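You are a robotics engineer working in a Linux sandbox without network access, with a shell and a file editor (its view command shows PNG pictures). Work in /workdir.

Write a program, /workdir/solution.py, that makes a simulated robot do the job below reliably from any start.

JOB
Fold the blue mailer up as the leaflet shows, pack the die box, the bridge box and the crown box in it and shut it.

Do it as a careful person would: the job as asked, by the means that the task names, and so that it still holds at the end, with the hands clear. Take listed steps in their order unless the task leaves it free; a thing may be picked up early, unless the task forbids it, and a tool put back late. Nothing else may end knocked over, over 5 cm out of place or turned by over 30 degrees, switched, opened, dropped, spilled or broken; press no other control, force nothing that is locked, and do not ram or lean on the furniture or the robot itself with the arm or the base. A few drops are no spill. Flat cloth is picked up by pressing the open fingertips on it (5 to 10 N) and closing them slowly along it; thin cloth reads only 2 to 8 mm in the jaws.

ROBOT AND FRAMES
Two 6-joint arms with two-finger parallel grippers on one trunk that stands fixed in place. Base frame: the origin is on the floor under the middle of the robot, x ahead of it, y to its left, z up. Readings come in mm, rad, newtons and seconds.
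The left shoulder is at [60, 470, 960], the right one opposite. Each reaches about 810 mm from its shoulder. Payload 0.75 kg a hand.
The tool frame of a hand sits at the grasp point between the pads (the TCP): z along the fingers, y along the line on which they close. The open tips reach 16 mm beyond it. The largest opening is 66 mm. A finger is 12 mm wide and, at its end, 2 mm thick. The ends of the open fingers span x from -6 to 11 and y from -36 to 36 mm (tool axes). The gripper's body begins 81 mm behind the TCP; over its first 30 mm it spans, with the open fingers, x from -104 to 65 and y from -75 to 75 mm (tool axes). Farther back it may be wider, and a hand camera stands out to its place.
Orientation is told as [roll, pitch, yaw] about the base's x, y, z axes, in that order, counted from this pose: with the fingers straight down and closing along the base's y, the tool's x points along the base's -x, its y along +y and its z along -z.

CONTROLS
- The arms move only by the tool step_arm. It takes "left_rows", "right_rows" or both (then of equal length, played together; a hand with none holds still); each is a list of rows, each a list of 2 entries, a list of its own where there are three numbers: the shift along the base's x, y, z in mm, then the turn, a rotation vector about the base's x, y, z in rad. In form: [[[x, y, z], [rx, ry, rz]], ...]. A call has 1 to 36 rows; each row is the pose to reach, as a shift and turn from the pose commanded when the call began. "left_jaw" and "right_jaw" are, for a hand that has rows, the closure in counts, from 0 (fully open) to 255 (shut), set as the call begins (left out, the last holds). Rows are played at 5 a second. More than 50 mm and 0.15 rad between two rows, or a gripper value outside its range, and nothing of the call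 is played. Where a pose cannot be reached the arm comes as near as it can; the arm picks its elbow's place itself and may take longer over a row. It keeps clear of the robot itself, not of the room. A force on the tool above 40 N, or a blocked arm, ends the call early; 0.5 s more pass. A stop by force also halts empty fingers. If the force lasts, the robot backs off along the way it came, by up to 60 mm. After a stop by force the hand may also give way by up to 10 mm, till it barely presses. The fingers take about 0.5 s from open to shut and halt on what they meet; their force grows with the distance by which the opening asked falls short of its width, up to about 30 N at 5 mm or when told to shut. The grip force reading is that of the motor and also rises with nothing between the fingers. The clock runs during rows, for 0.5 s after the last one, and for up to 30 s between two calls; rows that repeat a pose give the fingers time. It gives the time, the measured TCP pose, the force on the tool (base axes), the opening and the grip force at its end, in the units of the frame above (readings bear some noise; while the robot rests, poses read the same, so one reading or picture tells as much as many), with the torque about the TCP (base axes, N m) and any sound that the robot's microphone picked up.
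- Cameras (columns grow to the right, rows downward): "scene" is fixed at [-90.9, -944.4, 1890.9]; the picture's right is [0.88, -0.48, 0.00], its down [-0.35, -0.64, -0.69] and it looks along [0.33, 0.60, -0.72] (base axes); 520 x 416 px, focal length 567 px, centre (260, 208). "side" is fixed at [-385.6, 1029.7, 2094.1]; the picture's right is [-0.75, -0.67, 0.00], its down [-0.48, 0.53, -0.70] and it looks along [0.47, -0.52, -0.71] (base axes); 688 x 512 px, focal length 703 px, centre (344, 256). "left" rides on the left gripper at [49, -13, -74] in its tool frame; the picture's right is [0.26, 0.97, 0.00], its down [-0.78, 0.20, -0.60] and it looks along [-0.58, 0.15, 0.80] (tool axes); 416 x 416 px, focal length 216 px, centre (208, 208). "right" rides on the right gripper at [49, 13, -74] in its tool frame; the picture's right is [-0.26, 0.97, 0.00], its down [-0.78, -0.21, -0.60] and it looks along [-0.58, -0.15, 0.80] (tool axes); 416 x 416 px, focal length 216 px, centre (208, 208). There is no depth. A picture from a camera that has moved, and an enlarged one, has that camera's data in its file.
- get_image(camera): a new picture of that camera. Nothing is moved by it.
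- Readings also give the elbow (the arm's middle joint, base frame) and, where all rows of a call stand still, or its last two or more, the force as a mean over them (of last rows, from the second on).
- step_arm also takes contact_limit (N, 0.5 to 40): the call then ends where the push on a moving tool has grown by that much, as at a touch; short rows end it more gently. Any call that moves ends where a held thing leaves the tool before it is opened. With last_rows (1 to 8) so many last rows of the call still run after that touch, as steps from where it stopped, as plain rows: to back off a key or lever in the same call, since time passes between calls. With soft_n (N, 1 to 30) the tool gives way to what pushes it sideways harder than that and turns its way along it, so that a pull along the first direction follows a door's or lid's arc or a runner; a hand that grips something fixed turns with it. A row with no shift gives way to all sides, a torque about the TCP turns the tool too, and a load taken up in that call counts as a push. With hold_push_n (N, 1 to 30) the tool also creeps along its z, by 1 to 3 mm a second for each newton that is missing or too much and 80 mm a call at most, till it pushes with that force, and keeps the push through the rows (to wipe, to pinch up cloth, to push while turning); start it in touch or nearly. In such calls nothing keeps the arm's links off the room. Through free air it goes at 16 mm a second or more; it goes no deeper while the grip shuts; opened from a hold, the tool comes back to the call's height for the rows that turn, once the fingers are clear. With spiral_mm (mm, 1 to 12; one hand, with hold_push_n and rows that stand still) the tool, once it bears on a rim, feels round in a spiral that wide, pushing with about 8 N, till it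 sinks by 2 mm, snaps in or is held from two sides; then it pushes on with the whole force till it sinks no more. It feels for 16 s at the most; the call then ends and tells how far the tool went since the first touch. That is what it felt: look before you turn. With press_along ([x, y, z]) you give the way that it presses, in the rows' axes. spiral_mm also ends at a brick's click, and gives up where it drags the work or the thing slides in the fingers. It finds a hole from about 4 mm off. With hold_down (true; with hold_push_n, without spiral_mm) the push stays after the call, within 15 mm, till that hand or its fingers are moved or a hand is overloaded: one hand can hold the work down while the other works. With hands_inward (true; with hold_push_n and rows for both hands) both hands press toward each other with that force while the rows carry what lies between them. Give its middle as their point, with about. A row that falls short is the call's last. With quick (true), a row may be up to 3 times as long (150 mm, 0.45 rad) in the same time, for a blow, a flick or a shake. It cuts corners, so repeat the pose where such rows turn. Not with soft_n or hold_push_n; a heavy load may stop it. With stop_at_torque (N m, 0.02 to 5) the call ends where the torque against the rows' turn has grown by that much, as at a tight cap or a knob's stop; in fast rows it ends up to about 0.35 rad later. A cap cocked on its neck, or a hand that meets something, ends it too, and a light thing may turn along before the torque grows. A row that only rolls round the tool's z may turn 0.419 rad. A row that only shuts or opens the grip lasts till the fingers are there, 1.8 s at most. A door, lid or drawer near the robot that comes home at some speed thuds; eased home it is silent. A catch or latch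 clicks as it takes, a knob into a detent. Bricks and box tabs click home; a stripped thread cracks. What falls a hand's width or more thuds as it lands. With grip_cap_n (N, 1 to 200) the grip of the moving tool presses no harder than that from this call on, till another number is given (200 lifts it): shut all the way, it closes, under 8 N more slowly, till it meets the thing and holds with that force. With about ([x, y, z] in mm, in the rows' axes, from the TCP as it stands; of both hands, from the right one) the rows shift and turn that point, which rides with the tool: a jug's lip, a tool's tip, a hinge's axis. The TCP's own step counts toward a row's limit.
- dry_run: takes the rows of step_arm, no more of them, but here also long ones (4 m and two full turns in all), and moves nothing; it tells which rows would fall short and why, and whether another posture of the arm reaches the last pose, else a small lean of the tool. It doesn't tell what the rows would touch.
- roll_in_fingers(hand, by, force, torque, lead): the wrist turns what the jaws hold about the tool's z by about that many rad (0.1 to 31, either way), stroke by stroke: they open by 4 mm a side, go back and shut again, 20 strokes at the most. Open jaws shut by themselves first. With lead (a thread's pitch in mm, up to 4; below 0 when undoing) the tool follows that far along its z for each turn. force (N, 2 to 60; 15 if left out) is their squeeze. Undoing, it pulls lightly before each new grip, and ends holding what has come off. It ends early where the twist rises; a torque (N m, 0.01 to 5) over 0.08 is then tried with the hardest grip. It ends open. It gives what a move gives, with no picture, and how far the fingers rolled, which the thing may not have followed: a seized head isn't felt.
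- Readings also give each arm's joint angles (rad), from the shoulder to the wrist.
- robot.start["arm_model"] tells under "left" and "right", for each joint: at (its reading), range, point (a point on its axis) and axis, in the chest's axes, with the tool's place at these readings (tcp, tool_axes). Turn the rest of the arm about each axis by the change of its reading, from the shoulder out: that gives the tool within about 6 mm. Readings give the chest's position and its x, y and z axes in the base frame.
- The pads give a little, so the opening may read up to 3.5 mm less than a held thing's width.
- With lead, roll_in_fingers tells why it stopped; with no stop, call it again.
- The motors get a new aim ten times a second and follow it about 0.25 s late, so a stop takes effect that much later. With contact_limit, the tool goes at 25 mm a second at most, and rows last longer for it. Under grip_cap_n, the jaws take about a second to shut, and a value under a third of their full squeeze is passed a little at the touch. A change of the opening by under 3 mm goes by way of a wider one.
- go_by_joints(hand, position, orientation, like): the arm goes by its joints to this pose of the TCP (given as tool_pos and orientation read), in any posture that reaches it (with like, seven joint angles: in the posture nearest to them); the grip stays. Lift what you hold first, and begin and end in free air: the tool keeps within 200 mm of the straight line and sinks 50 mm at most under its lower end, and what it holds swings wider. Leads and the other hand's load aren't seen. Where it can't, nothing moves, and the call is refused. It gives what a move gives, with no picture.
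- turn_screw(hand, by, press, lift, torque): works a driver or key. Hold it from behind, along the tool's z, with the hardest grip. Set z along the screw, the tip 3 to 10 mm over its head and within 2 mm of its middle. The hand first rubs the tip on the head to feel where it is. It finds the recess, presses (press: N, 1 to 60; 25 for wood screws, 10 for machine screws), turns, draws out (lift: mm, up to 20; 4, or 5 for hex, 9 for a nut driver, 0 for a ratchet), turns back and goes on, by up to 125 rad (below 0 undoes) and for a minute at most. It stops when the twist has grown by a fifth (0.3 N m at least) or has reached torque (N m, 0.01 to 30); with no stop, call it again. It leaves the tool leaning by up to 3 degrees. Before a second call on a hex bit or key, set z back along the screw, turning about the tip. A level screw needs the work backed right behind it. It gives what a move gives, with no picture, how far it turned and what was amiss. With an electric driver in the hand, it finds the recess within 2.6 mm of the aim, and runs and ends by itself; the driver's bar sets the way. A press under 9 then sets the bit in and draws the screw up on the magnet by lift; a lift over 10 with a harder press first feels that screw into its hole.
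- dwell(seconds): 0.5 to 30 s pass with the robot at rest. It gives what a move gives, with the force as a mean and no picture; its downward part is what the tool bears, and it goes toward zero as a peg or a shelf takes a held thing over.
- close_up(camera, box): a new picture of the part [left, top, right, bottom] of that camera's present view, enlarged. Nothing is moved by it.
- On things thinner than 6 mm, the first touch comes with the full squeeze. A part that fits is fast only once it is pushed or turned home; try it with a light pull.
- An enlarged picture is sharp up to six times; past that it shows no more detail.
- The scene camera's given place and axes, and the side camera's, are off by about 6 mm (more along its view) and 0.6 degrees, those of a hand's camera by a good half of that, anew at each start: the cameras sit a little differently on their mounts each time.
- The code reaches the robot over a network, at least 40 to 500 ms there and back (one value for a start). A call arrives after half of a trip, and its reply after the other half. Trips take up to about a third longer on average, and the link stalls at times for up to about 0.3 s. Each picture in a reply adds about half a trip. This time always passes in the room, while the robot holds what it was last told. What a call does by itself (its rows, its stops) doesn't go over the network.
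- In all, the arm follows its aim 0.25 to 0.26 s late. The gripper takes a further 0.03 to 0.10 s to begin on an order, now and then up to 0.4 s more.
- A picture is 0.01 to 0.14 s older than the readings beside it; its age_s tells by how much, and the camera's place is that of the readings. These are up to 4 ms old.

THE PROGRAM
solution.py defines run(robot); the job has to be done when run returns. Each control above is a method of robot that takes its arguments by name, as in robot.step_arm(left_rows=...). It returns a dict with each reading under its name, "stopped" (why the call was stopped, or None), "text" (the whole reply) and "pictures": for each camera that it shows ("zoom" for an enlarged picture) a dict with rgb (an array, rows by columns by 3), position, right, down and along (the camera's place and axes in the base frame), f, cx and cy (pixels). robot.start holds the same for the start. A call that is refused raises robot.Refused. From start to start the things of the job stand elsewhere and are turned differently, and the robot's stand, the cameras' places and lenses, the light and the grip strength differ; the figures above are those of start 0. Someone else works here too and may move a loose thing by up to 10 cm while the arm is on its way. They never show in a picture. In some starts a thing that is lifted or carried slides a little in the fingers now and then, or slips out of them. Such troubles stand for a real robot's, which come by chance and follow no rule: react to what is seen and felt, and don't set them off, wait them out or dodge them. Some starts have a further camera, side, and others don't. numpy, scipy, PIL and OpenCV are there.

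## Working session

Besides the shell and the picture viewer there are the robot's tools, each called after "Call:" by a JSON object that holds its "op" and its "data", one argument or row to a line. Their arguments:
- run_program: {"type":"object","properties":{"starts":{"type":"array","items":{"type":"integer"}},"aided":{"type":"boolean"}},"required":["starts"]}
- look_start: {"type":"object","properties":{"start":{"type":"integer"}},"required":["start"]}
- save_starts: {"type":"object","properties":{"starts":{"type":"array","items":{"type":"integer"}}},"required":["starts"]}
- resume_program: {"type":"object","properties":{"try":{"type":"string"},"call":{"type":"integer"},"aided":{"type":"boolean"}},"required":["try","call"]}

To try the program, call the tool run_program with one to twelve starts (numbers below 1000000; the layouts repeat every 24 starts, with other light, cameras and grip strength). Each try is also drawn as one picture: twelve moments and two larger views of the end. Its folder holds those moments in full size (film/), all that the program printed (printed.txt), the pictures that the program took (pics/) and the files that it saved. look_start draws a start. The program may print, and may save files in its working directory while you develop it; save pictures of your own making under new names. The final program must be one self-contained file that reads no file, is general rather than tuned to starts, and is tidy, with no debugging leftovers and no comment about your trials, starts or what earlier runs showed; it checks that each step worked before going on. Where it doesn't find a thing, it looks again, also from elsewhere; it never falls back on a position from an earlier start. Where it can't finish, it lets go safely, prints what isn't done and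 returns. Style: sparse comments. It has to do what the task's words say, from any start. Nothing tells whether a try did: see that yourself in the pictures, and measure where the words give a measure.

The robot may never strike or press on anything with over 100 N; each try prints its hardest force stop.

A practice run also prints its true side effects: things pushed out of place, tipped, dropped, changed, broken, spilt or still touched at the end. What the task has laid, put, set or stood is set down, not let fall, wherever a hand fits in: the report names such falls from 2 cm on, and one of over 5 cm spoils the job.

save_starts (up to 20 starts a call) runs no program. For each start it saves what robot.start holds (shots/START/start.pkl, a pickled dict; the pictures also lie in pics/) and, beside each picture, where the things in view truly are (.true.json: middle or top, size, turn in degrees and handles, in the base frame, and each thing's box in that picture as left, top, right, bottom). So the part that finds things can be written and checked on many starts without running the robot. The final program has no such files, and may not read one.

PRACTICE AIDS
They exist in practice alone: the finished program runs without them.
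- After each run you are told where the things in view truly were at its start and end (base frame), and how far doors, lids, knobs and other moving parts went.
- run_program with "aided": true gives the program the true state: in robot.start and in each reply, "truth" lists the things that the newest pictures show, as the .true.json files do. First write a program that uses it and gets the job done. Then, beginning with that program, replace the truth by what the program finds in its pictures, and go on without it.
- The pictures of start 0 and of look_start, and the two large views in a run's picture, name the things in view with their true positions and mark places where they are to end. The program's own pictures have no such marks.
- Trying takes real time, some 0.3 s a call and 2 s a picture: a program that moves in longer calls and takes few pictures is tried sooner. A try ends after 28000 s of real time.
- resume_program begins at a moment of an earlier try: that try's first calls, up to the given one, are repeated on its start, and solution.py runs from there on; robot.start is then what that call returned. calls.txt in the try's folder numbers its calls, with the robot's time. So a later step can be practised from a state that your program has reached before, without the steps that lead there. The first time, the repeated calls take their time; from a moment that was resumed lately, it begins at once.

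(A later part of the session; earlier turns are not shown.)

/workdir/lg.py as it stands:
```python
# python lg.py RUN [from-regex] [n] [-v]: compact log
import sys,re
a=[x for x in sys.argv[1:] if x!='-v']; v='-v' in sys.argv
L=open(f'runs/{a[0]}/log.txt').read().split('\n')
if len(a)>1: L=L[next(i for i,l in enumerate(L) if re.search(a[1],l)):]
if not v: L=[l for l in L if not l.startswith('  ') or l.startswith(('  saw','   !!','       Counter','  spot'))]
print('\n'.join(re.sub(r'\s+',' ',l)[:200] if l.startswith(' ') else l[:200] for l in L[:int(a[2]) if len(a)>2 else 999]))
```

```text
truly, parts that move: blue mailer right outer wall turns from 90 (shut) to 0 (open) degrees: -0 at the start, -1.9 to 90.8 on the way, 89.5 at the end; blue mailer right wall top turns from 90 (shut) to 0 (open) degrees: -0 at the start, -0.8 to 89.7 on the way, 88.7 at the end; blue mailer right front ear turns from 90 (shut) to 0 (open) degrees: -0 at the start, -135 to 160.1 on the way, 89.4 at the end; blue mailer right back ear turns from 90 (shut) to 0 (open) degrees: 0 at the start, 0 to 171.3 on the way, 89.4 at the end; blue mailer front wall turns from 90 (shut) to 0 (open) degrees: 0 at the start, 0 to 89.3 on the way, 84 at the end; blue mailer back wall turns from 90 (shut) to 0 (open) degrees: -0 at the start, -0.3 to 89.1 on the way, 84 at the end; blue mailer right inner wall turns from 90 (shut) to 0 (open) degrees: 0 at the start, 0 to 109.5 on the way, 90.7 at the end; blue mailer right lid wing turns from 90 (shut) to 0 (open) degrees: 0 at the start, 0 to 171.5 on the way, 89.8 at the end
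DONE 716 62 {'raise the left back ear': 3, 'raise the left inner wall': 2, 'raise the front wall': 3, 'let go of the mailer': 4, 'steady the mailer from the left': 2}

start 91: the program ran to its end; ended at 1346 s after 934 calls; force stops 0; side effects: none; picture: runs/119_start91/film.png
truly, at the start (base frame, mm): blue mailer middle [337.0, 310.0, 741.0], turned -66.0 degrees; die box middle [512.0, -88.0, 755.0], turned -116.0 degrees; blue mailer inside top [340.0, 311.0, 743.0], turned -66.0 degrees; bridge box middle [440.0, -42.0, 754.0], turned -123.0 degrees; crown box middle [373.0, 1.0, 754.0], turned -129.0 degrees; blue mailer back wall middle [418.0, 346.0, 741.0], turned to -0.0 degrees (shut 90.0, open 0.0); blue mailer right back ear middle [462.0, 246.0, 741.0], turned to 0.0 degrees (shut 90.0, open 0.0); blue mailer right outer wall middle [387.0, 200.0, 741.0], turned to -0.0 degrees (shut 90.0, open 0.0); blue mailer right wall top middle [401.0, 167.0, 741.0], turned to 0.0 degrees (shut 90.0, open 0.0); blue mailer front wall middle [256.0, 273.0, 741.0], turned to 0.0 degrees (shut 90.0, open 0.0); dispatch board middle [444.0, -45.0, 742.0], turned -122.0 degrees; blue mailer right front ear middle [302.0, 173.0, 741.0], turned to -0.0 degrees (shut 90.0, open 0.0); blue mailer lid middle [498.0, 382.0, 741.0], turned to -0.0 degrees (shut 90.0, open 0.0); blue mailer right lid wing middle [539.0, 290.0, 741.0], turned to 0.0 degrees (shut 90.0, open 0.0); blue mailer left back ear middle [371.0, 446.0, 741.0], turned to 0.0 degrees (shut 90.0, open 0.0); blue mailer right inner wall middle [416.0, 135.0, 741.0], turned to 0.0 degrees (shut 90.0, open 0.0)
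truly, at the end (base frame, mm): blue mailer middle [353.0, 118.0, 741.0], turned -83.0 degrees; die box middle [369.0, 156.0, 753.0], turned -83.0 degrees; blue mailer inside top [357.0, 119.0, 743.0], turned -83.0 degrees; bridge box middle [329.0, 85.0, 752.0], turned 96.0 degrees; folded teal shirt middle [478.0, 743.0, 769.0], turned -89.0 degrees; folded teal shirt middle [485.0, 746.0, 749.0], turned -91.0 degrees; blue mailer left wall top middle [343.0, 203.0, 807.0], turned to 86.1 degrees (shut 90.0, open 0.0); blue mailer left back ear middle [377.0, 207.0, 775.0], turned to 89.4 degrees (shut 90.0, open 0.0); blue mailer left outer wall middle [342.0, 206.0, 774.0], turned to 89.5 degrees (shut 90.0, open 0.0); blue mailer left inner wall middle [343.0, 199.0, 775.0], turned to 93.3 degrees (shut 90.0, open 0.0); blue mailer left lid wing middle [353.0, 195.0, 780.0], turned to 91.0 degrees (shut 90.0, open 0.0); blue mailer left front ear middle [308.0, 199.0, 775.0], turned to 89.4 degrees (shut 90.0, open 0.0); dispatch board middle [442.0, -63.0, 742.0], turned -108.0 degrees; blue mailer lid middle [361.0, 119.0, 804.0], turned to 98.3 degrees (shut 90.0, open 0.0)
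truly, parts that move: blue mailer back wall turns from 90 (shut) to 0 (open) degrees: -0 at the start, -0.3 to 88.9 on the way, 84.1 at the end; blue mailer right back ear turns from 90 (shut) to 0 (open) degrees: 0 at the start, 0 to 172 on the way, 89.4 at the end; blue mailer right outer wall turns from 90 (shut) to 0 (open) degrees: -0 at the start, -1.7 to 90.5 on the way, 89.5 at the end; blue mailer right wall top turns from 90 (shut) to 0 (open) degrees: 0 at the start, -1 to 90.2 on the way, 90 at the end; blue mailer front wall turns from 90 (shut) to 0 (open) degrees: 0 at the start, 0 to 88.5 on the way, 84.1 at the end; blue mailer right front ear turns from 90 (shut) to 0 (open) degrees: -0 at the start, -134.6 to 161 on the way, 89.4 at the end; blue mailer lid turns from 90 (shut) to 0 (open) degrees: -0 at the start, -8.7 to 98.3 on the way, 98.3 at the end; blue mailer right lid wing turns from 90 (shut) to 0 (open) degrees: 0 at the start, 0 to 172 on the way, 90.4 at the end
DONE 932 77 {'push the board aside': 5, 'raise the left inner wall': 3, 'let go of the mailer': 4, 'steady the mailer from the left': 2, 'shut the lid': 2, 'push the board back': 5}

start 73: the program ran to its end; ended at 1279 s after 705 calls; force stops 1, the hardest at 40 N; side effects: none; picture: runs/119_start73/film.png
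truly, at the start (base frame, mm): blue mailer middle [328.0, 133.0, 741.0], turned -82.0 degrees; die box middle [509.0, -193.0, 755.0], turned 163.0 degrees; blue mailer inside top [332.0, 134.0, 743.0], turned -82.0 degrees; bridge box middle [542.0, -114.0, 754.0], turned 157.0 degrees; crown box middle [573.0, -40.0, 754.0], turned 151.0 degrees; blue mailer front wall middle [240.0, 121.0, 741.0], turned to -0.0 degrees (shut 90.0, open 0.0); blue mailer back wall middle [416.0, 146.0, 741.0], turned to -0.0 degrees (shut 90.0, open 0.0); blue mailer right outer wall middle [344.0, 14.0, 741.0], turned to -0.0 degrees (shut 90.0, open 0.0); blue mailer left outer wall middle [312.0, 253.0, 741.0], turned to -0.0 degrees (shut 90.0, open 0.0); blue mailer right front ear middle [256.0, 13.0, 741.0], turned to -0.0 degrees (shut 90.0, open 0.0); blue mailer left front ear middle [226.0, 231.0, 741.0], turned to -0.0 degrees (shut 90.0, open 0.0); blue mailer right back ear middle [430.0, 36.0, 741.0], turned to 0.0 degrees (shut 90.0, open 0.0); blue mailer left back ear middle [400.0, 254.0, 741.0], turned to 0.0 degrees (shut 90.0, open 0.0); blue mailer right wall top middle [349.0, -22.0, 741.0], turned to 0.0 degrees (shut 90.0, open 0.0); blue mailer left wall top middle [307.0, 289.0, 741.0], turned to 0.0 degrees (shut 90.0, open 0.0); blue mailer lid middle [503.0, 157.0, 741.0], turned to -0.0 degrees (shut 90.0, open 0.0)
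truly, at the end (base frame, mm): blue mailer middle [353.0, 125.0, 741.0], turned -81.0 degrees; die box middle [364.0, 170.0, 753.0], turned -89.0 degrees; blue mailer inside top [357.0, 125.0, 743.0], turned -81.0 degrees; bridge box middle [332.0, 93.0, 752.0], turned 98.0 degrees; crown box middle [379.0, 103.0, 752.0], turned 99.0 degrees; folded teal shirt middle [479.0, 643.0, 769.0], turned -89.0 degrees; folded teal shirt middle [486.0, 646.0, 749.0], turned -91.0 degrees; blue mailer left wall top middle [339.0, 209.0, 807.0], turned to 86.5 degrees (shut 90.0, open 0.0); blue mailer left back ear middle [374.0, 214.0, 775.0], turned to 89.4 degrees (shut 90.0, open 0.0); blue mailer left outer wall middle [339.0, 212.0, 774.0], turned to 89.5 degrees (shut 90.0, open 0.0); blue mailer left inner wall middle [340.0, 205.0, 775.0], turned to 92.9 degrees (shut 90.0, open 0.0); blue mailer left lid wing middle [350.0, 201.0, 780.0], turned to 93.5 degrees (shut 90.0, open 0.0); blue mailer left front ear middle [305.0, 203.0, 775.0], turned to 89.4 degrees (shut 90.0, open 0.0); dispatch board middle [557.0, -129.0, 742.0], turned 149.0 degrees; blue mailer lid middle [361.0, 126.0, 804.0], turned to 98.5 degrees (shut 90.0, open 0.0)
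truly, parts that move: blue mailer front wall turns from 90 (shut) to 0 (open) degrees: -0 at the start, -0 to 89.2 on the way, 83.9 at the end; blue mailer back wall turns from 90 (shut) to 0 (open) degrees: -0 at the start, -0.2 to 88.8 on the way, 83.8 at the end; blue mailer right outer wall turns from 90 (shut) to 0 (open) degrees: -0 at the start, -2 to 91.5 on the way, 89.5 at the end; blue mailer left outer wall turns from 90 (shut) to 0 (open) degrees: -0 at the start, -0.1 to 90.6 on the way, 89.5 at the end; blue mailer right front ear turns from 90 (shut) to 0 (open) degrees: -0 at the start, -134.5 to 159.9 on the way, 89.4 at the end; blue mailer left front ear turns from 90 (shut) to 0 (open) degrees: -0 at the start, -1.1 to 157 on the way, 89.4 at the end; blue mailer right back ear turns from 90 (shut) to 0 (open) degrees: 0 at the start, -0.9 to 171.2 on the way, 89.4 at the end; blue mailer left back ear turns from 90 (shut) to 0 (open) degrees: 0 at the start, 0 to 94.9 on the way, 89.4 at the end
DONE 702 61 {'raise the left back ear': 2, 'raise the left inner wall': 2, 'raise the front wall': 2, 'let go of the mailer': 4, 'steady the mailer from the left': 2}

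start 76: the program ran to its end; ended at 1066 s after 669 calls; force stops 0; side effects: none; picture: runs/119_start76/film.png
truly, at the start (base frame, mm): blue mailer middle [378.0, 133.0, 741.0], turned -71.0 degrees; die box middle [531.0, -130.0, 755.0], turned -53.0 degrees; blue mailer inside top [382.0, 134.0, 743.0], turned -71.0 degrees; bridge box middle [458.0, -174.0, 754.0], turned -59.0 degrees; crown box middle [390.0, -216.0, 754.0], turned -65.0 degrees; blue mailer front wall middle [295.0, 104.0, 741.0], turned to 0.0 degrees (shut 90.0, open 0.0); blue mailer left front ear middle [259.0, 208.0, 741.0], turned to -0.0 degrees (shut 90.0, open 0.0); blue mailer left outer wall middle [338.0, 247.0, 741.0], turned to -0.0 degrees (shut 90.0, open 0.0); blue mailer left wall top middle [327.0, 281.0, 741.0], turned to 0.0 degrees (shut 90.0, open 0.0); dispatch board middle [463.0, -171.0, 742.0], turned -59.0 degrees; blue mailer right front ear middle [332.0, 0.0, 741.0], turned to -0.0 degrees (shut 90.0, open 0.0); blue mailer back wall middle [463.0, 162.0, 741.0], turned to -0.0 degrees (shut 90.0, open 0.0); blue mailer right inner wall middle [442.0, -48.0, 741.0], turned to 0.0 degrees (shut 90.0, open 0.0); blue mailer left back ear middle [425.0, 266.0, 741.0], turned to 0.0 degrees (shut 90.0, open 0.0); blue mailer left inner wall middle [315.0, 314.0, 741.0], turned to 0.0 degrees (shut 90.0, open 0.0); blue mailer right wall top middle [430.0, -15.0, 741.0], turned to 0.0 degrees (shut 90.0, open 0.0)
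truly, at the end (base frame, mm): blue mailer middle [351.0, 133.0, 741.0], turned -84.0 degrees; die box middle [362.0, 165.0, 753.0], turned 94.0 degrees; folded teal shirt middle [479.0, 593.0, 769.0], turned -89.0 degrees; folded teal shirt middle [486.0, 596.0, 749.0], turned -91.0 degrees; dispatch board middle [463.0, -171.0, 742.0], turned -59.0 degrees; blue mailer left wall top middle [342.0, 218.0, 807.0], turned to 87.5 degrees (shut 90.0, open 0.0); blue mailer left outer wall middle [341.0, 221.0, 774.0], turned to 89.5 degrees (shut 90.0, open 0.0); blue mailer left back ear middle [376.0, 221.0, 775.0], turned to 89.4 degrees (shut 90.0, open 0.0); blue mailer left inner wall middle [342.0, 214.0, 775.0], turned to 91.9 degrees (shut 90.0, open 0.0); blue mailer left front ear middle [307.0, 214.0, 775.0], turned to 89.4 degrees (shut 90.0, open 0.0); blue mailer left lid wing middle [352.0, 209.0, 780.0], turned to 92.0 degrees (shut 90.0, open 0.0); blue mailer lid middle [359.0, 134.0, 804.0], turned to 98.3 degrees (shut 90.0, open 0.0)
truly, parts that move: blue mailer front wall turns from 90 (shut) to 0 (open) degrees: 0 at the start, 0 to 89.1 on the way, 84.1 at the end; blue mailer left front ear turns from 90 (shut) to 0 (open) degrees: -0 at the start, -1 to 156.7 on the way, 89.4 at the end; blue mailer left outer wall turns from 90 (shut) to 0 (open) degrees: -0 at the start, -0.2 to 90.8 on the way, 89.5 at the end; blue mailer left wall top turns from 90 (shut) to 0 (open) degrees: 0 at the start, -1 to 89 on the way, 87.5 at the end; blue mailer right front ear turns from 90 (shut) to 0 (open) degrees: -0 at the start, -134.9 to 157.6 on the way, 89.4 at the end; blue mailer back wall turns from 90 (shut) to 0 (open) degrees: -0 at the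 start, -0.5 to 89.3 on the way, 84.1 at the end; blue mailer right inner wall turns from 90 (shut) to 0 (open) degrees: 0 at the start, 0 to 110 on the way, 89.9 at the end; blue mailer left back ear turns from 90 (shut) to 0 (open) degrees: 0 at the start, 0 to 103.5 on the way, 89.4 at the end
DONE 666 60 {'raise the left inner wall': 2, 'let go of the mailer': 4, 'steady the mailer from the left': 2, 'shut the lid': 2}

start 79: the program ran to its end; ended at 1223 s after 767 calls; force stops 0; side effects: none; picture: runs/119_start79/film.png
truly, at the start (base frame, mm): blue mailer middle [403.0, 244.0, 741.0], turned -104.0 degrees; die box middle [592.0, -89.0, 755.0], turned -93.0 degrees; blue mailer inside top [407.0, 243.0, 743.0], turned -104.0 degrees; bridge box middle [508.0, -76.0, 754.0], turned -99.0 degrees; crown box middle [429.0, -64.0, 754.0], turned -105.0 degrees; blue mailer front wall middle [317.0, 265.0, 741.0], turned to 0.0 degrees (shut 90.0, open 0.0); blue mailer right front ear middle [291.0, 158.0, 741.0], turned to -0.0 degrees (shut 90.0, open 0.0); blue mailer right outer wall middle [374.0, 126.0, 741.0], turned to -0.0 degrees (shut 90.0, open 0.0); blue mailer right inner wall middle [357.0, 57.0, 741.0], turned to 0.0 degrees (shut 90.0, open 0.0); blue mailer back wall middle [489.0, 223.0, 741.0], turned to -0.0 degrees (shut 90.0, open 0.0); blue mailer right wall top middle [365.0, 92.0, 741.0], turned to 0.0 degrees (shut 90.0, open 0.0); dispatch board middle [513.0, -77.0, 742.0], turned -99.0 degrees; blue mailer left front ear middle [344.0, 372.0, 741.0], turned to -0.0 degrees (shut 90.0, open 0.0); blue mailer right back ear middle [461.0, 116.0, 741.0], turned to 0.0 degrees (shut 90.0, open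 0.0); blue mailer left outer wall middle [432.0, 361.0, 741.0], turned to -0.0 degrees (shut 90.0, open 0.0); blue mailer left back ear middle [514.0, 330.0, 741.0], turned to 0.0 degrees (shut 90.0, open 0.0)
truly, at the end (base frame, mm): blue mailer middle [363.0, 127.0, 741.0], turned -84.0 degrees; die box middle [378.0, 167.0, 753.0], turned -84.0 degrees; blue mailer inside top [367.0, 127.0, 743.0], turned -84.0 degrees; bridge box middle [336.0, 95.0, 752.0], turned -85.0 degrees; crown box middle [386.0, 103.0, 752.0], turned -85.0 degrees; folded teal shirt middle [529.0, 693.0, 769.0], turned -89.0 degrees; folded teal shirt middle [536.0, 696.0, 749.0], turned -91.0 degrees; blue mailer left wall top middle [353.0, 211.0, 807.0], turned to 85.8 degrees (shut 90.0, open 0.0); blue mailer left outer wall middle [353.0, 215.0, 774.0], turned to 89.5 degrees (shut 90.0, open 0.0); blue mailer left back ear middle [388.0, 215.0, 775.0], turned to 89.4 degrees (shut 90.0, open 0.0); blue mailer left inner wall middle [354.0, 208.0, 775.0], turned to 93.6 degrees (shut 90.0, open 0.0); blue mailer left lid wing middle [364.0, 203.0, 780.0], turned to 92.5 degrees (shut 90.0, open 0.0); blue mailer left front ear middle [319.0, 207.0, 775.0], turned to 89.4 degrees (shut 90.0, open 0.0); dispatch board middle [513.0, -94.0, 742.0], turned -86.0 degrees; blue mailer lid middle [371.0, 128.0, 804.0], turned to 98.6 degrees (shut 90.0, open 0.0)
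truly, parts that move: blue mailer front wall turns from 90 (shut) to 0 (open) degrees: 0 at the start, 0 to 90.2 on the way, 83.8 at the end; blue mailer right front ear turns from 90 (shut) to 0 (open) degrees: -0 at the start, -133.9 to 159 on the way, 89.4 at the end; blue mailer right outer wall turns from 90 (shut) to 0 (open) degrees: -0 at the start, -1.1 to 90.8 on the way, 89.5 at the end; blue mailer right inner wall turns from 90 (shut) to 0 (open) degrees: 0 at the start, 0 to 110.2 on the way, 92.2 at the end; blue mailer back wall turns from 90 (shut) to 0 (open) degrees: -0 at the start, -0.1 to 88.7 on the way, 83.8 at the end; blue mailer right wall top turns from 90 (shut) to 0 (open) degrees: 0 at the start, -0.5 to 88.7 on the way, 87.2 at the end; blue mailer left front ear turns from 90 (shut) to 0 (open) degrees: -0 at the start, -0.9 to 157 on the way, 89.4 at the end; blue mailer right back ear turns from 90 (shut) to 0 (open) degrees: 0 at the start, -3.2 to 172 on the way, 89.4 at the end
DONE 765 65 {'bring the blank into place': 2, 'raise the left inner wall': 2, 'lock the left side': 2, 'let go of the mailer': 4, 'steady the mailer from the left': 2, 'lock the right side': 2}

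start 80: the program ran to its end; ended at 1125 s after 687 calls; force stops 0; side effects: none; picture: runs/119_start80/film.png
truly, at the start (base frame, mm): blue mailer middle [359.0, 112.0, 741.0], turned -79.0 degrees; die box middle [586.0, -234.0, 755.0], turned -56.0 degrees; blue mailer inside top [362.0, 113.0, 743.0], turned -79.0 degrees; bridge box middle [511.0, -273.0, 754.0], turned -63.0 degrees; crown box middle [440.0, -310.0, 754.0], turned -69.0 degrees; blue mailer right outer wall middle [382.0, -7.0, 741.0], turned to -0.0 degrees (shut 90.0, open 0.0); blue mailer front wall middle [272.0, 95.0, 741.0], turned to 0.0 degrees (shut 90.0, open 0.0); blue mailer right front ear middle [294.0, -13.0, 741.0], turned to -0.0 degrees (shut 90.0, open 0.0); blue mailer right wall top middle [389.0, -42.0, 741.0], turned to 0.0 degrees (shut 90.0, open 0.0); blue mailer back wall middle [446.0, 129.0, 741.0], turned to -0.0 degrees (shut 90.0, open 0.0); blue mailer right back ear middle [466.0, 21.0, 741.0], turned to 0.0 degrees (shut 90.0, open 0.0); blue mailer right inner wall middle [396.0, -76.0, 741.0], turned to 0.0 degrees (shut 90.0, open 0.0); blue mailer left outer wall middle [335.0, 231.0, 741.0], turned to -0.0 degrees (shut 90.0, open 0.0); dispatch board middle [515.0, -271.0, 742.0], turned -62.0 degrees; blue mailer left front ear middle [251.0, 203.0, 741.0], turned to -0.0 degrees (shut 90.0, open 0.0); blue mailer left back ear middle [423.0, 237.0, 741.0], turned to 0.0 degrees (shut 90.0, open 0.0)
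truly, at the end (base frame, mm): blue mailer middle [356.0, 121.0, 741.0], turned -83.0 degrees; die box middle [369.0, 158.0, 753.0], turned -84.0 degrees; bridge box middle [329.0, 89.0, 752.0], turned 97.0 degrees; crown box middle [382.0, 95.0, 752.0], turned 6.0 degrees; folded teal shirt middle [479.0, 543.0, 769.0], turned -89.0 degrees; folded teal shirt middle [486.0, 546.0, 749.0], turned -91.0 degrees; dispatch board middle [515.0, -271.0, 742.0], turned -62.0 degrees; blue mailer left wall top middle [346.0, 206.0, 807.0], turned to 86.4 degrees (shut 90.0, open 0.0); blue mailer left outer wall middle [345.0, 209.0, 774.0], turned to 89.5 degrees (shut 90.0, open 0.0); blue mailer left back ear middle [380.0, 210.0, 775.0], turned to 89.4 degrees (shut 90.0, open 0.0); blue mailer left inner wall middle [346.0, 202.0, 775.0], turned to 92.9 degrees (shut 90.0, open 0.0); blue mailer left lid wing middle [356.0, 198.0, 780.0], turned to 92.2 degrees (shut 90.0, open 0.0); blue mailer left front ear middle [311.0, 202.0, 775.0], turned to 89.4 degrees (shut 90.0, open 0.0); blue mailer lid middle [364.0, 122.0, 804.0], turned to 98.5 degrees (shut 90.0, open 0.0)
truly, parts that move: blue mailer right outer wall turns from 90 (shut) to 0 (open) degrees: -0 at the start, -1 to 91.6 on the way, 89.5 at the end; blue mailer front wall turns from 90 (shut) to 0 (open) degrees: 0 at the start, 0 to 88.5 on the way, 83.9 at the end; blue mailer right front ear turns from 90 (shut) to 0 (open) degrees: -0 at the start, -134.4 to 157.9 on the way, 89.4 at the end; blue mailer right wall top turns from 90 (shut) to 0 (open) degrees: 0 at the start, -1 to 89.7 on the way, 87.5 at the end; blue mailer back wall turns from 90 (shut) to 0 (open) degrees: -0 at the start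, -0.2 to 88.5 on the way, 83.9 at the end; blue mailer right back ear turns from 90 (shut) to 0 (open) degrees: 0 at the start, -2.6 to 169.4 on the way, 89.4 at the end; blue mailer right inner wall turns from 90 (shut) to 0 (open) degrees: 0 at the start, -0.1 to 109.8 on the way, 91.9 at the end; blue mailer left outer wall turns from 90 (shut) to 0 (open) degrees: -0 at the start, -0.1 to 90.6 on the way, 89.5 at the end
DONE 684 60 {'raise the left inner wall': 2, 'raise the front wall': 3, 'let go of the mailer': 4, 'steady the mailer from the left': 2}

start 81: the program ran to its end; ended at 950 s after 681 calls; force stops 2, the hardest at 40 N; side effects: none; picture: runs/119_start81/film.png
truly, at the start (base frame, mm): blue mailer middle [364.0, 79.0, 741.0], turned -64.0 degrees; die box middle [528.0, -155.0, 755.0], turned -58.0 degrees; blue mailer inside top [367.0, 81.0, 743.0], turned -64.0 degrees; bridge box middle [452.0, -193.0, 754.0], turned -64.0 degrees; crown box middle [380.0, -228.0, 754.0], turned -70.0 degrees; dispatch board middle [456.0, -190.0, 742.0], turned -64.0 degrees; blue mailer right inner wall middle [448.0, -93.0, 741.0], turned to 0.0 degrees (shut 90.0, open 0.0); blue mailer left outer wall middle [311.0, 188.0, 741.0], turned to -0.0 degrees (shut 90.0, open 0.0); blue mailer right front ear middle [333.0, -58.0, 741.0], turned to -0.0 degrees (shut 90.0, open 0.0); blue mailer right wall top middle [432.0, -62.0, 741.0], turned to 0.0 degrees (shut 90.0, open 0.0); blue mailer front wall middle [284.0, 41.0, 741.0], turned to 0.0 degrees (shut 90.0, open 0.0); blue mailer left front ear middle [237.0, 140.0, 741.0], turned to -0.0 degrees (shut 90.0, open 0.0); blue mailer left wall top middle [295.0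, 220.0, 741.0], turned to 0.0 degrees (shut 90.0, open 0.0); blue mailer back wall middle [444.0, 118.0, 741.0], turned to -0.0 degrees (shut 90.0, open 0.0); blue mailer left back ear middle [394.0, 217.0, 741.0], turned to 0.0 degrees (shut 90.0, open 0.0); blue mailer right outer wall middle [417.0, -29.0, 741.0], turned to -0.0 degrees (shut 90.0, open 0.0)
truly, at the end (base frame, mm): blue mailer middle [363.0, 123.0, 741.0], turned -83.0 degrees; die box middle [376.0, 165.0, 753.0], turned 93.0 degrees; blue mailer inside top [367.0, 124.0, 743.0], turned -83.0 degrees; bridge box middle [340.0, 92.0, 752.0], turned -84.0 degrees; crown box middle [387.0, 103.0, 752.0], turned -82.0 degrees; folded teal shirt middle [479.0, 543.0, 769.0], turned -89.0 degrees; folded teal shirt middle [486.0, 546.0, 749.0], turned -91.0 degrees; dispatch board middle [456.0, -190.0, 742.0], turned -64.0 degrees; blue mailer left wall top middle [353.0, 208.0, 807.0], turned to 86.4 degrees (shut 90.0, open 0.0); blue mailer left outer wall middle [353.0, 211.0, 774.0], turned to 89.5 degrees (shut 90.0, open 0.0); blue mailer left back ear middle [388.0, 212.0, 775.0], turned to 89.4 degrees (shut 90.0, open 0.0); blue mailer left inner wall middle [353.0, 204.0, 775.0], turned to 93.0 degrees (shut 90.0, open 0.0); blue mailer left lid wing middle [363.0, 200.0, 780.0], turned to 90.8 degrees (shut 90.0, open 0.0); blue mailer left front ear middle [318.0, 203.0, 775.0], turned to 89.4 degrees (shut 90.0, open 0.0); blue mailer lid middle [372.0, 124.0, 804.0], turned to 98.5 degrees (shut 90.0, open 0.0)
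truly, parts that move: blue mailer right inner wall turns from 90 (shut) to 0 (open) degrees: 0 at the start, 0 to 109.7 on the way, 91.2 at the end; blue mailer left outer wall turns from 90 (shut) to 0 (open) degrees: -0 at the start, -0.2 to 90.6 on the way, 89.5 at the end; blue mailer right front ear turns from 90 (shut) to 0 (open) degrees: -0 at the start, -134.7 to 159.6 on the way, 89.4 at the end; blue mailer right wall top turns from 90 (shut) to 0 (open) degrees: 0 at the start, -1.1 to 89.7 on the way, 88.2 at the end; blue mailer front wall turns from 90 (shut) to 0 (open) degrees: 0 at the start, 0 to 89 on the way, 83.9 at the end; blue mailer left front ear turns from 90 (shut) to 0 (open) degrees: -0 at the start, -1 to 156.5 on the way, 89.4 at the end; blue mailer left wall top turns from 90 (shut) to 0 (open) degrees: 0 at the start, -0.9 to 88.8 on the way, 86.4 at the end; blue mailer back wall turns from 90 (shut) to 0 (open) degrees: -0 at the start, -0.3 to 88.5 on the way, 83.9 at the end
DONE 678 62 {'raise the left inner wall': 2, 'raise the front wall': 3, 'let go of the mailer': 4, 'steady the mailer from the left': 2}

start 82: the program ran to its end; ended at 1094 s after 682 calls; force stops 0; side effects: none; picture: runs/119_start82/film.png
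truly, at the start (base frame, mm): blue mailer middle [368.0, 187.0, 741.0], turned -85.0 degrees; die box middle [488.0, -231.0, 755.0], turned 112.0 degrees; blue mailer inside top [372.0, 188.0, 743.0], turned -85.0 degrees; bridge box middle [570.0, -208.0, 754.0], turned 106.0 degrees; crown box middle [647.0, -185.0, 754.0], turned 100.0 degrees; blue mailer right front ear middle [289.0, 71.0, 741.0], turned to -0.0 degrees (shut 90.0, open 0.0); blue mailer right outer wall middle [377.0, 67.0, 741.0], turned to -0.0 degrees (shut 90.0, open 0.0); blue mailer front wall middle [279.0, 180.0, 741.0], turned to 0.0 degrees (shut 90.0, open 0.0); blue mailer right inner wall middle [383.0, -4.0, 741.0], turned to 0.0 degrees (shut 90.0, open 0.0); blue mailer right wall top middle [380.0, 31.0, 741.0], turned to 0.0 degrees (shut 90.0, open 0.0); blue mailer right back ear middle [464.0, 85.0, 741.0], turned to 0.0 degrees (shut 90.0, open 0.0); blue mailer back wall middle [456.0, 194.0, 741.0], turned to -0.0 degrees (shut 90.0, open 0.0); blue mailer left front ear middle [271.0, 290.0, 741.0], turned to -0.0 degrees (shut 90.0, open 0.0); blue mailer left outer wall middle [358.0, 308.0, 741.0], turned to -0.0 degrees (shut 90.0, open 0.0); blue mailer left back ear middle [446.0, 304.0, 741.0], turned to 0.0 degrees (shut 90.0, open 0.0); dispatch board middle [565.0, -209.0, 742.0], turned 106.0 degrees
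truly, at the end (base frame, mm): blue mailer middle [357.0, 125.0, 741.0], turned -82.0 degrees; die box middle [371.0, 165.0, 753.0], turned -88.0 degrees; blue mailer inside top [361.0, 126.0, 743.0], turned -82.0 degrees; bridge box middle [337.0, 93.0, 752.0], turned 97.0 degrees; crown box middle [386.0, 97.0, 752.0], turned 98.0 degrees; folded teal shirt middle [479.0, 593.0, 769.0], turned -89.0 degrees; folded teal shirt middle [486.0, 596.0, 749.0], turned -91.0 degrees; dispatch board middle [565.0, -209.0, 742.0], turned 106.0 degrees; blue mailer left wall top middle [346.0, 210.0, 807.0], turned to 85.8 degrees (shut 90.0, open 0.0); blue mailer left back ear middle [380.0, 214.0, 775.0], turned to 89.4 degrees (shut 90.0, open 0.0); blue mailer left outer wall middle [346.0, 213.0, 774.0], turned to 89.5 degrees (shut 90.0, open 0.0); blue mailer left inner wall middle [347.0, 206.0, 775.0], turned to 93.6 degrees (shut 90.0, open 0.0); blue mailer left lid wing middle [356.0, 202.0, 780.0], turned to 92.5 degrees (shut 90.0, open 0.0); blue mailer left front ear middle [312.0, 205.0, 775.0], turned to 89.4 degrees (shut 90.0, open 0.0); blue mailer lid middle [365.0, 126.0, 804.0], turned to 98.3 degrees (shut 90.0, open 0.0)
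truly, parts that move: blue mailer right front ear turns from 90 (shut) to 0 (open) degrees: -0 at the start, -134.5 to 161.2 on the way, 89.4 at the end; blue mailer right outer wall turns from 90 (shut) to 0 (open) degrees: -0 at the start, -1.2 to 91.1 on the way, 89.5 at the end; blue mailer front wall turns from 90 (shut) to 0 (open) degrees: 0 at the start, 0 to 89.4 on the way, 84.1 at the end; blue mailer right inner wall turns from 90 (shut) to 0 (open) degrees: 0 at the start, 0 to 109.3 on the way, 89.4 at the end; blue mailer right wall top turns from 90 (shut) to 0 (open) degrees: 0 at the start, -1 to 90 on the way, 90 at the end; blue mailer right back ear turns from 90 (shut) to 0 (open) degrees: 0 at the start, -1.3 to 168.4 on the way, 89.4 at the end; blue mailer back wall turns from 90 (shut) to 0 (open) degrees: -0 at the start, -0.3 to 89.1 on the way, 84.1 at the end; blue mailer left front ear turns from 90 (shut) to 0 (open) degrees: -0 at the start, -1 to 157.4 on the way, 89.4 at the end
DONE 679 61 {'raise the left inner wall': 2, 'let go of the mailer': 4, 'steady the mailer from the left': 2, 'shut the lid': 2}

start 93: the program ran to its end; ended at 1332 s after 954 calls; force stops 0; side effects: none; picture: runs/119_start93/film.png
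truly, at the start (base frame, mm): blue mailer middle [340.0, 311.0, 741.0], turned -115.0 degrees; die box middle [536.0, -99.0, 755.0], turned -171.0 degrees; blue mailer inside top [343.0, 309.0, 743.0], turned -115.0 degrees; bridge box middle [532.0, -14.0, 754.0], turned -178.0 degrees; crown box middle [528.0, 66.0, 754.0], turned 176.0 degrees; blue mailer back wall middle [420.0, 273.0, 741.0], turned to -0.0 degrees (shut 90.0, open 0.0); blue mailer left outer wall middle [391.0, 420.0, 741.0], turned to -0.0 degrees (shut 90.0, open 0.0); blue mailer left back ear middle [466.0, 373.0, 741.0], turned to 0.0 degrees (shut 90.0, open 0.0); blue mailer front wall middle [260.0, 349.0, 741.0], turned to 0.0 degrees (shut 90.0, open 0.0); blue mailer left wall top middle [407.0, 453.0, 741.0], turned to 0.0 degrees (shut 90.0, open 0.0); blue mailer left front ear middle [308.0, 448.0, 741.0], turned to -0.0 degrees (shut 90.0, open 0.0); blue mailer right outer wall middle [288.0, 202.0, 741.0], turned to -0.0 degrees (shut 90.0, open 0.0); blue mailer right back ear middle [372.0, 174.0, 741.0], turned to 0.0 degrees (shut 90.0, open 0.0); blue mailer lid middle [499.0, 235.0, 741.0], turned to -0.0 degrees (shut 90.0, open 0.0); blue mailer left inner wall middle [422.0, 485.0, 741.0], turned to 0.0 degrees (shut 90.0, open 0.0); blue mailer left lid wing middle [542.0, 327.0, 741.0], turned to 0.0 degrees (shut 90.0, open 0.0)
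truly, at the end (base frame, mm): blue mailer middle [360.0, 127.0, 741.0], turned -83.0 degrees; die box middle [377.0, 172.0, 753.0], turned 95.0 degrees; blue mailer inside top [364.0, 127.0, 743.0], turned -83.0 degrees; bridge box middle [337.0, 96.0, 752.0], turned -83.0 degrees; crown box middle [386.0, 103.0, 752.0], turned 96.0 degrees; folded teal shirt middle [479.0, 743.0, 769.0], turned -89.0 degrees; folded teal shirt middle [486.0, 746.0, 749.0], turned -91.0 degrees; blue mailer left wall top middle [349.0, 212.0, 807.0], turned to 87.0 degrees (shut 90.0, open 0.0); blue mailer left outer wall middle [349.0, 215.0, 774.0], turned to 89.5 degrees (shut 90.0, open 0.0); blue mailer left back ear middle [384.0, 216.0, 775.0], turned to 89.4 degrees (shut 90.0, open 0.0); blue mailer left inner wall middle [350.0, 208.0, 775.0], turned to 92.4 degrees (shut 90.0, open 0.0); blue mailer left lid wing middle [359.0, 204.0, 780.0], turned to 90.6 degrees (shut 90.0, open 0.0); blue mailer left front ear middle [315.0, 207.0, 775.0], turned to 89.4 degrees (shut 90.0, open 0.0); blue mailer lid middle [368.0, 128.0, 804.0], turned to 98.3 degrees (shut 90.0, open 0.0)
truly, parts that move: blue mailer back wall turns from 90 (shut) to 0 (open) degrees: -0 at the start, -0.4 to 89 on the way, 84.1 at the end; blue mailer left outer wall turns from 90 (shut) to 0 (open) degrees: -0 at the start, -0.2 to 90.6 on the way, 89.5 at the end; blue mailer left back ear turns from 90 (shut) to 0 (open) degrees: 0 at the start, 0 to 95.5 on the way, 89.4 at the end; blue mailer front wall turns from 90 (shut) to 0 (open) degrees: 0 at the start, 0 to 89.1 on the way, 84.1 at the end; blue mailer left wall top turns from 90 (shut) to 0 (open) degrees: 0 at the start, -0.8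 to 90.6 on the way, 87 at the end; blue mailer left front ear turns from 90 (shut) to 0 (open) degrees: -0 at the start, -0.9 to 157 on the way, 89.4 at the end; blue mailer right outer wall turns from 90 (shut) to 0 (open) degrees: -0 at the start, -1.5 to 91.6 on the way, 89.5 at the end; blue mailer right back ear turns from 90 (shut) to 0 (open) degrees: 0 at the start, -0.2 to 168 on the way, 89.4 at the end
DONE 952 74 {'push the board aside': 5, 'bring the blank into place': 2, 'raise the left inner wall': 3, 'raise the front wall': 3, 'fold the front wall': 2, 'let go of the mailer': 4, 'steady the mailer from the left': 2, 'push the board back': 2}

start 78: the program ran to its end; ended at 1263 s after 825 calls; force stops 1, the hardest at 40 N; side effects: none; picture: runs/119_start78/film.png
truly, at the start (base frame, mm): blue mailer middle [414.0, 211.0, 741.0], turned -67.0 degrees; die box middle [568.0, -33.0, 755.0], turned 41.0 degrees; blue mailer inside top [418.0, 213.0, 743.0], turned -67.0 degrees; bridge box middle [616.0, -103.0, 754.0], turned 34.0 degrees; crown box middle [661.0, -169.0, 754.0], turned 28.0 degrees; blue mailer front wall middle [332.0, 177.0, 741.0], turned to 0.0 degrees (shut 90.0, open 0.0); blue mailer right front ear middle [376.0, 76.0, 741.0], turned to -0.0 degrees (shut 90.0, open 0.0); blue mailer right outer wall middle [461.0, 100.0, 741.0], turned to -0.0 degrees (shut 90.0, open 0.0); blue mailer left front ear middle [291.0, 279.0, 741.0], turned to -0.0 degrees (shut 90.0, open 0.0); blue mailer back wall middle [496.0, 246.0, 741.0], turned to -0.0 degrees (shut 90.0, open 0.0); blue mailer left outer wall middle [367.0, 323.0, 741.0], turned to -0.0 degrees (shut 90.0, open 0.0); blue mailer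 right wall top middle [475.0, 66.0, 741.0], turned to 0.0 degrees (shut 90.0, open 0.0); blue mailer right back ear middle [538.0, 144.0, 741.0], turned to 0.0 degrees (shut 90.0, open 0.0); blue mailer left wall top middle [353.0, 356.0, 741.0], turned to 0.0 degrees (shut 90.0, open 0.0); blue mailer left back ear middle [452.0, 346.0, 741.0], turned to 0.0 degrees (shut 90.0, open 0.0); blue mailer right inner wall middle [489.0, 34.0, 741.0], turned to 0.0 degrees (shut 90.0, open 0.0)
truly, at the end (base frame, mm): blue mailer middle [356.0, 126.0, 741.0], turned -82.0 degrees; die box middle [365.0, 165.0, 753.0], turned -85.0 degrees; bridge box middle [335.0, 96.0, 752.0], turned 98.0 degrees; crown box middle [382.0, 103.0, 752.0], turned 7.0 degrees; folded teal shirt middle [529.0, 643.0, 769.0], turned -89.0 degrees; folded teal shirt middle [536.0, 646.0, 749.0], turned -91.0 degrees; blue mailer left wall top middle [344.0, 210.0, 807.0], turned to 86.3 degrees (shut 90.0, open 0.0); blue mailer left outer wall middle [343.0, 213.0, 774.0], turned to 89.5 degrees (shut 90.0, open 0.0); blue mailer left back ear middle [378.0, 215.0, 775.0], turned to 89.4 degrees (shut 90.0, open 0.0); blue mailer left inner wall middle [344.0, 206.0, 775.0], turned to 93.0 degrees (shut 90.0, open 0.0); blue mailer left lid wing middle [355.0, 202.0, 780.0], turned to 91.7 degrees (shut 90.0, open 0.0); blue mailer left front ear middle [309.0, 205.0, 775.0], turned to 89.4 degrees (shut 90.0, open 0.0); blue mailer lid middle [365.0, 127.0, 804.0], turned to 98.6 degrees (shut 90.0, open 0.0)
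truly, parts that move: blue mailer front wall turns from 90 (shut) to 0 (open) degrees: 0 at the start, 0 to 88.7 on the way, 83.9 at the end; blue mailer right front ear turns from 90 (shut) to 0 (open) degrees: -0 at the start, -134.5 to 161.5 on the way, 89.4 at the end; blue mailer right outer wall turns from 90 (shut) to 0 (open) degrees: -0 at the start, -1.9 to 91 on the way, 89.5 at the end; blue mailer left front ear turns from 90 (shut) to 0 (open) degrees: -0 at the start, -1 to 157.3 on the way, 89.4 at the end; blue mailer back wall turns from 90 (shut) to 0 (open) degrees: -0 at the start, -0.4 to 89.1 on the way, 83.8 at the end; blue mailer left outer wall turns from 90 (shut) to 0 (open) degrees: -0 at the start, -0.2 to 90.8 on the way, 89.5 at the end; blue mailer right wall top turns from 90 (shut) to 0 (open) degrees: 0 at the start, -0.8 to 89.7 on the way, 87.3 at the end; blue mailer right back ear turns from 90 (shut) to 0 (open) degrees: 0 at the start, 0 to 169.5 on the way, 89.4 at the end
DONE 823 66 {'push the board aside': 3, 'bring the blank into place': 2, 'raise the left inner wall': 2, 'raise the front wall': 3, 'let go of the mailer': 4, 'steady the mailer from the left': 2}
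```

```bash
cd /workdir; python lg.py 119_start75 "pack the die" 75 -v | cut -c1-220
```

```text
pack the die box
 spot die box [573. 7.5 745. ] 149 e[-0. 0.5] -2 z755.0 tilt0
 grasp (0, -36, 0) seat (28, 12) slant 14
 gripped #576 at[199.9 -81.5 10.3] e[ 0.6 -0.4 -0.1] F[-11. -6. 3.] w48.5 [364.0, 61.0, 741.0] 
 saw z33 #584 t858 [363.4 60.7] 7.7 e[-0.6 -0.3 0.5] -0.3 0.55
 set #588 at[22.7 32.7 23.4] e[2.7 1.2 6.8] F[ -8. -12. 11.] w48.5 [364.0, 61.0, 742.0] 
 spot die box [381.9 94.6 743. ] 100 local[22.8 31.1] e[ 0.9 -0.4] 0 z753.0 tilt0
bring the boxes within reach
 push #605 at[ 116. -139.7 8.3] e[4.5 0.2 5.4] F[ 3. 1. 13.] w0.0 [529.0, -61.0, 742.0] -35.0
 push #610 at[ 143.9 -174.1 8. ] e[ 14.9 -18.8 5.1] F[-0. 1. 18.] w0.0 [530.0, -61.0, 742.0] -35.0
 !! 612 None ['heard: thud, thud']
 push #615 at[ 147.3 -169. 7.4] e[0.8 1.7 4.5] F[-3. -1. 22.] w0.0 [530.0, -61.0, 742.0] -35.0
 resync right [0.1 1.7 0.1 0.9]
 push right (42.5+20j) (-70+0j) from [523.9 -59.7] 146.0 expect [582.7 -91.8] 155.0
could not bring the boxes within reach: the boxes on the board were not found
 saw z34 #645 t931 [354.5 59.8] 5.3 e[ 19.5 -62.2 0.5] 25.3 0.04 fr=82(86)
 saw z35 #645 t931 [336.1 121.1] -20.3 e[ 1.1 -0.9 0.5] -0.3 0.55
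bring the mailer to the boxes
 saw z36 #657 t946 [362.6 51.6] 7.8 e[-0.4 -0.4 0.5] -1.2 0.60
pack the bridge box
 spot bridge box [561.8 -69.3 745. ] 164 e[-0.2 -0.3] -2 z754.0 tilt0
 spot bridge box [562.6 -70.7 745. ] 165 e[ 0.6 -1.7] -1 z754.0 tilt0
 grasp (0, -16, 0) seat (0, 8) slant 18
 gripped #672 at[ 182. -146. 8.3] e[ 0.4 2.3 -0.6] F[14. 6. 3.] w54.9 [363.0, 52.0, 741.0] 
 saw z37 #680 t982 [362.6 51.6] 7.8 e[-0.4 -0.4 0.5] -1.2 0.62
 set #685 at[-24.9 -29.8 14.6] e[-0.4 -0.6 -0.1] F[7. 9. 8.] w54.6 [366.0, 53.0, 741.0] 
 spot bridge box [341.3 18. 743. ] 98 local[-25.7 -30.4] e[ 0.3 -0. ] -1 z752.0 tilt0
pack the crown box
could not pack the crown box: the crown box was not found
 saw z38 #718 t1037 [365.3 52.4] 8.2 e[ 0.3 -0.6 0.5] -0.8 0.67
pack the crown box
 resync right [1.1 0.2 0.6 0.2]
 resync right [1.2 0.2 1. 0.2]
could not pack the crown box: the crown box was not found
 saw z39 #748 t1076 [365.4 52.7] 8.2 e[ 0.4 -0.3 0.5] -0.8 0.65
pack the crown box
 resync right [1. 0.2 1. 0.1]
 resync right [1.1 0.2 0.3 0.3]
could not pack the crown box: the crown box was not found
 saw z40 #780 t1117 [365.5 52.6] 8.2 e[ 0.5 -0.4 0.5] -0.8 0.67
pack the crown box
 resync right [1.2 0.1 1. 0.2]
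could not pack the crown box: the crown box was not found
 saw z41 #812 t1158 [366.1 52.6] 8.2 e[ 1.1 -0.4 0.5] -0.8 0.67
pack the crown box
 resync right [1.4 0.2 0.9 0. ]
could not pack the crown box: the crown box was not found
 saw z42 #844 t1200 [366.9 52.8] 8.2 e[ 1.9 -0.2 0.5] -0.8 0.68
pack the crown box
 resync right [1.3 0.3 0.6 0.2]
could not pack the crown box: the crown box was not found
 saw z43 #875 t1240 [366.7 52.9] 8.2 e[ 1.7 -0.1 0.5] -0.8 0.67
pack the crown box
 resync right [1.3 0.2 1.1 0.2]
could not pack the crown box: the crown box was not found
 saw z44 #905 t1279 [366.8 52.9] 8.1 e[ 1.8 -0.1 0.5] -0.9 0.68
pack the crown box
 resync right [1.6 0.4 1.6 0.3]
could not pack the crown box: the crown box was not found
 saw z45 #937 t1321 [366.6 52.8] 8.1 e[ 1.6 -0.2 0.5] -0.9 0.67
Traceback (most recent call last):
 File "solution.py", line 2626, in run
 b.work(); say('DONE', b.calls, round(time.process_time()), {k: n for k, n in b.tries.items() if n > 1})
 ~~~~~~^^
 File "solution.py", line 2432, in work
 self.advance(*step)
 ~~~~~~~~~~~~^^^^^^^
 File "solution.py", line 2398, in advance
 raise Trouble(f'could not {name}')
<run_path>.Trouble: could not pack the crown box

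not done: packing the crown box, shutting the lid, putting the board back
```

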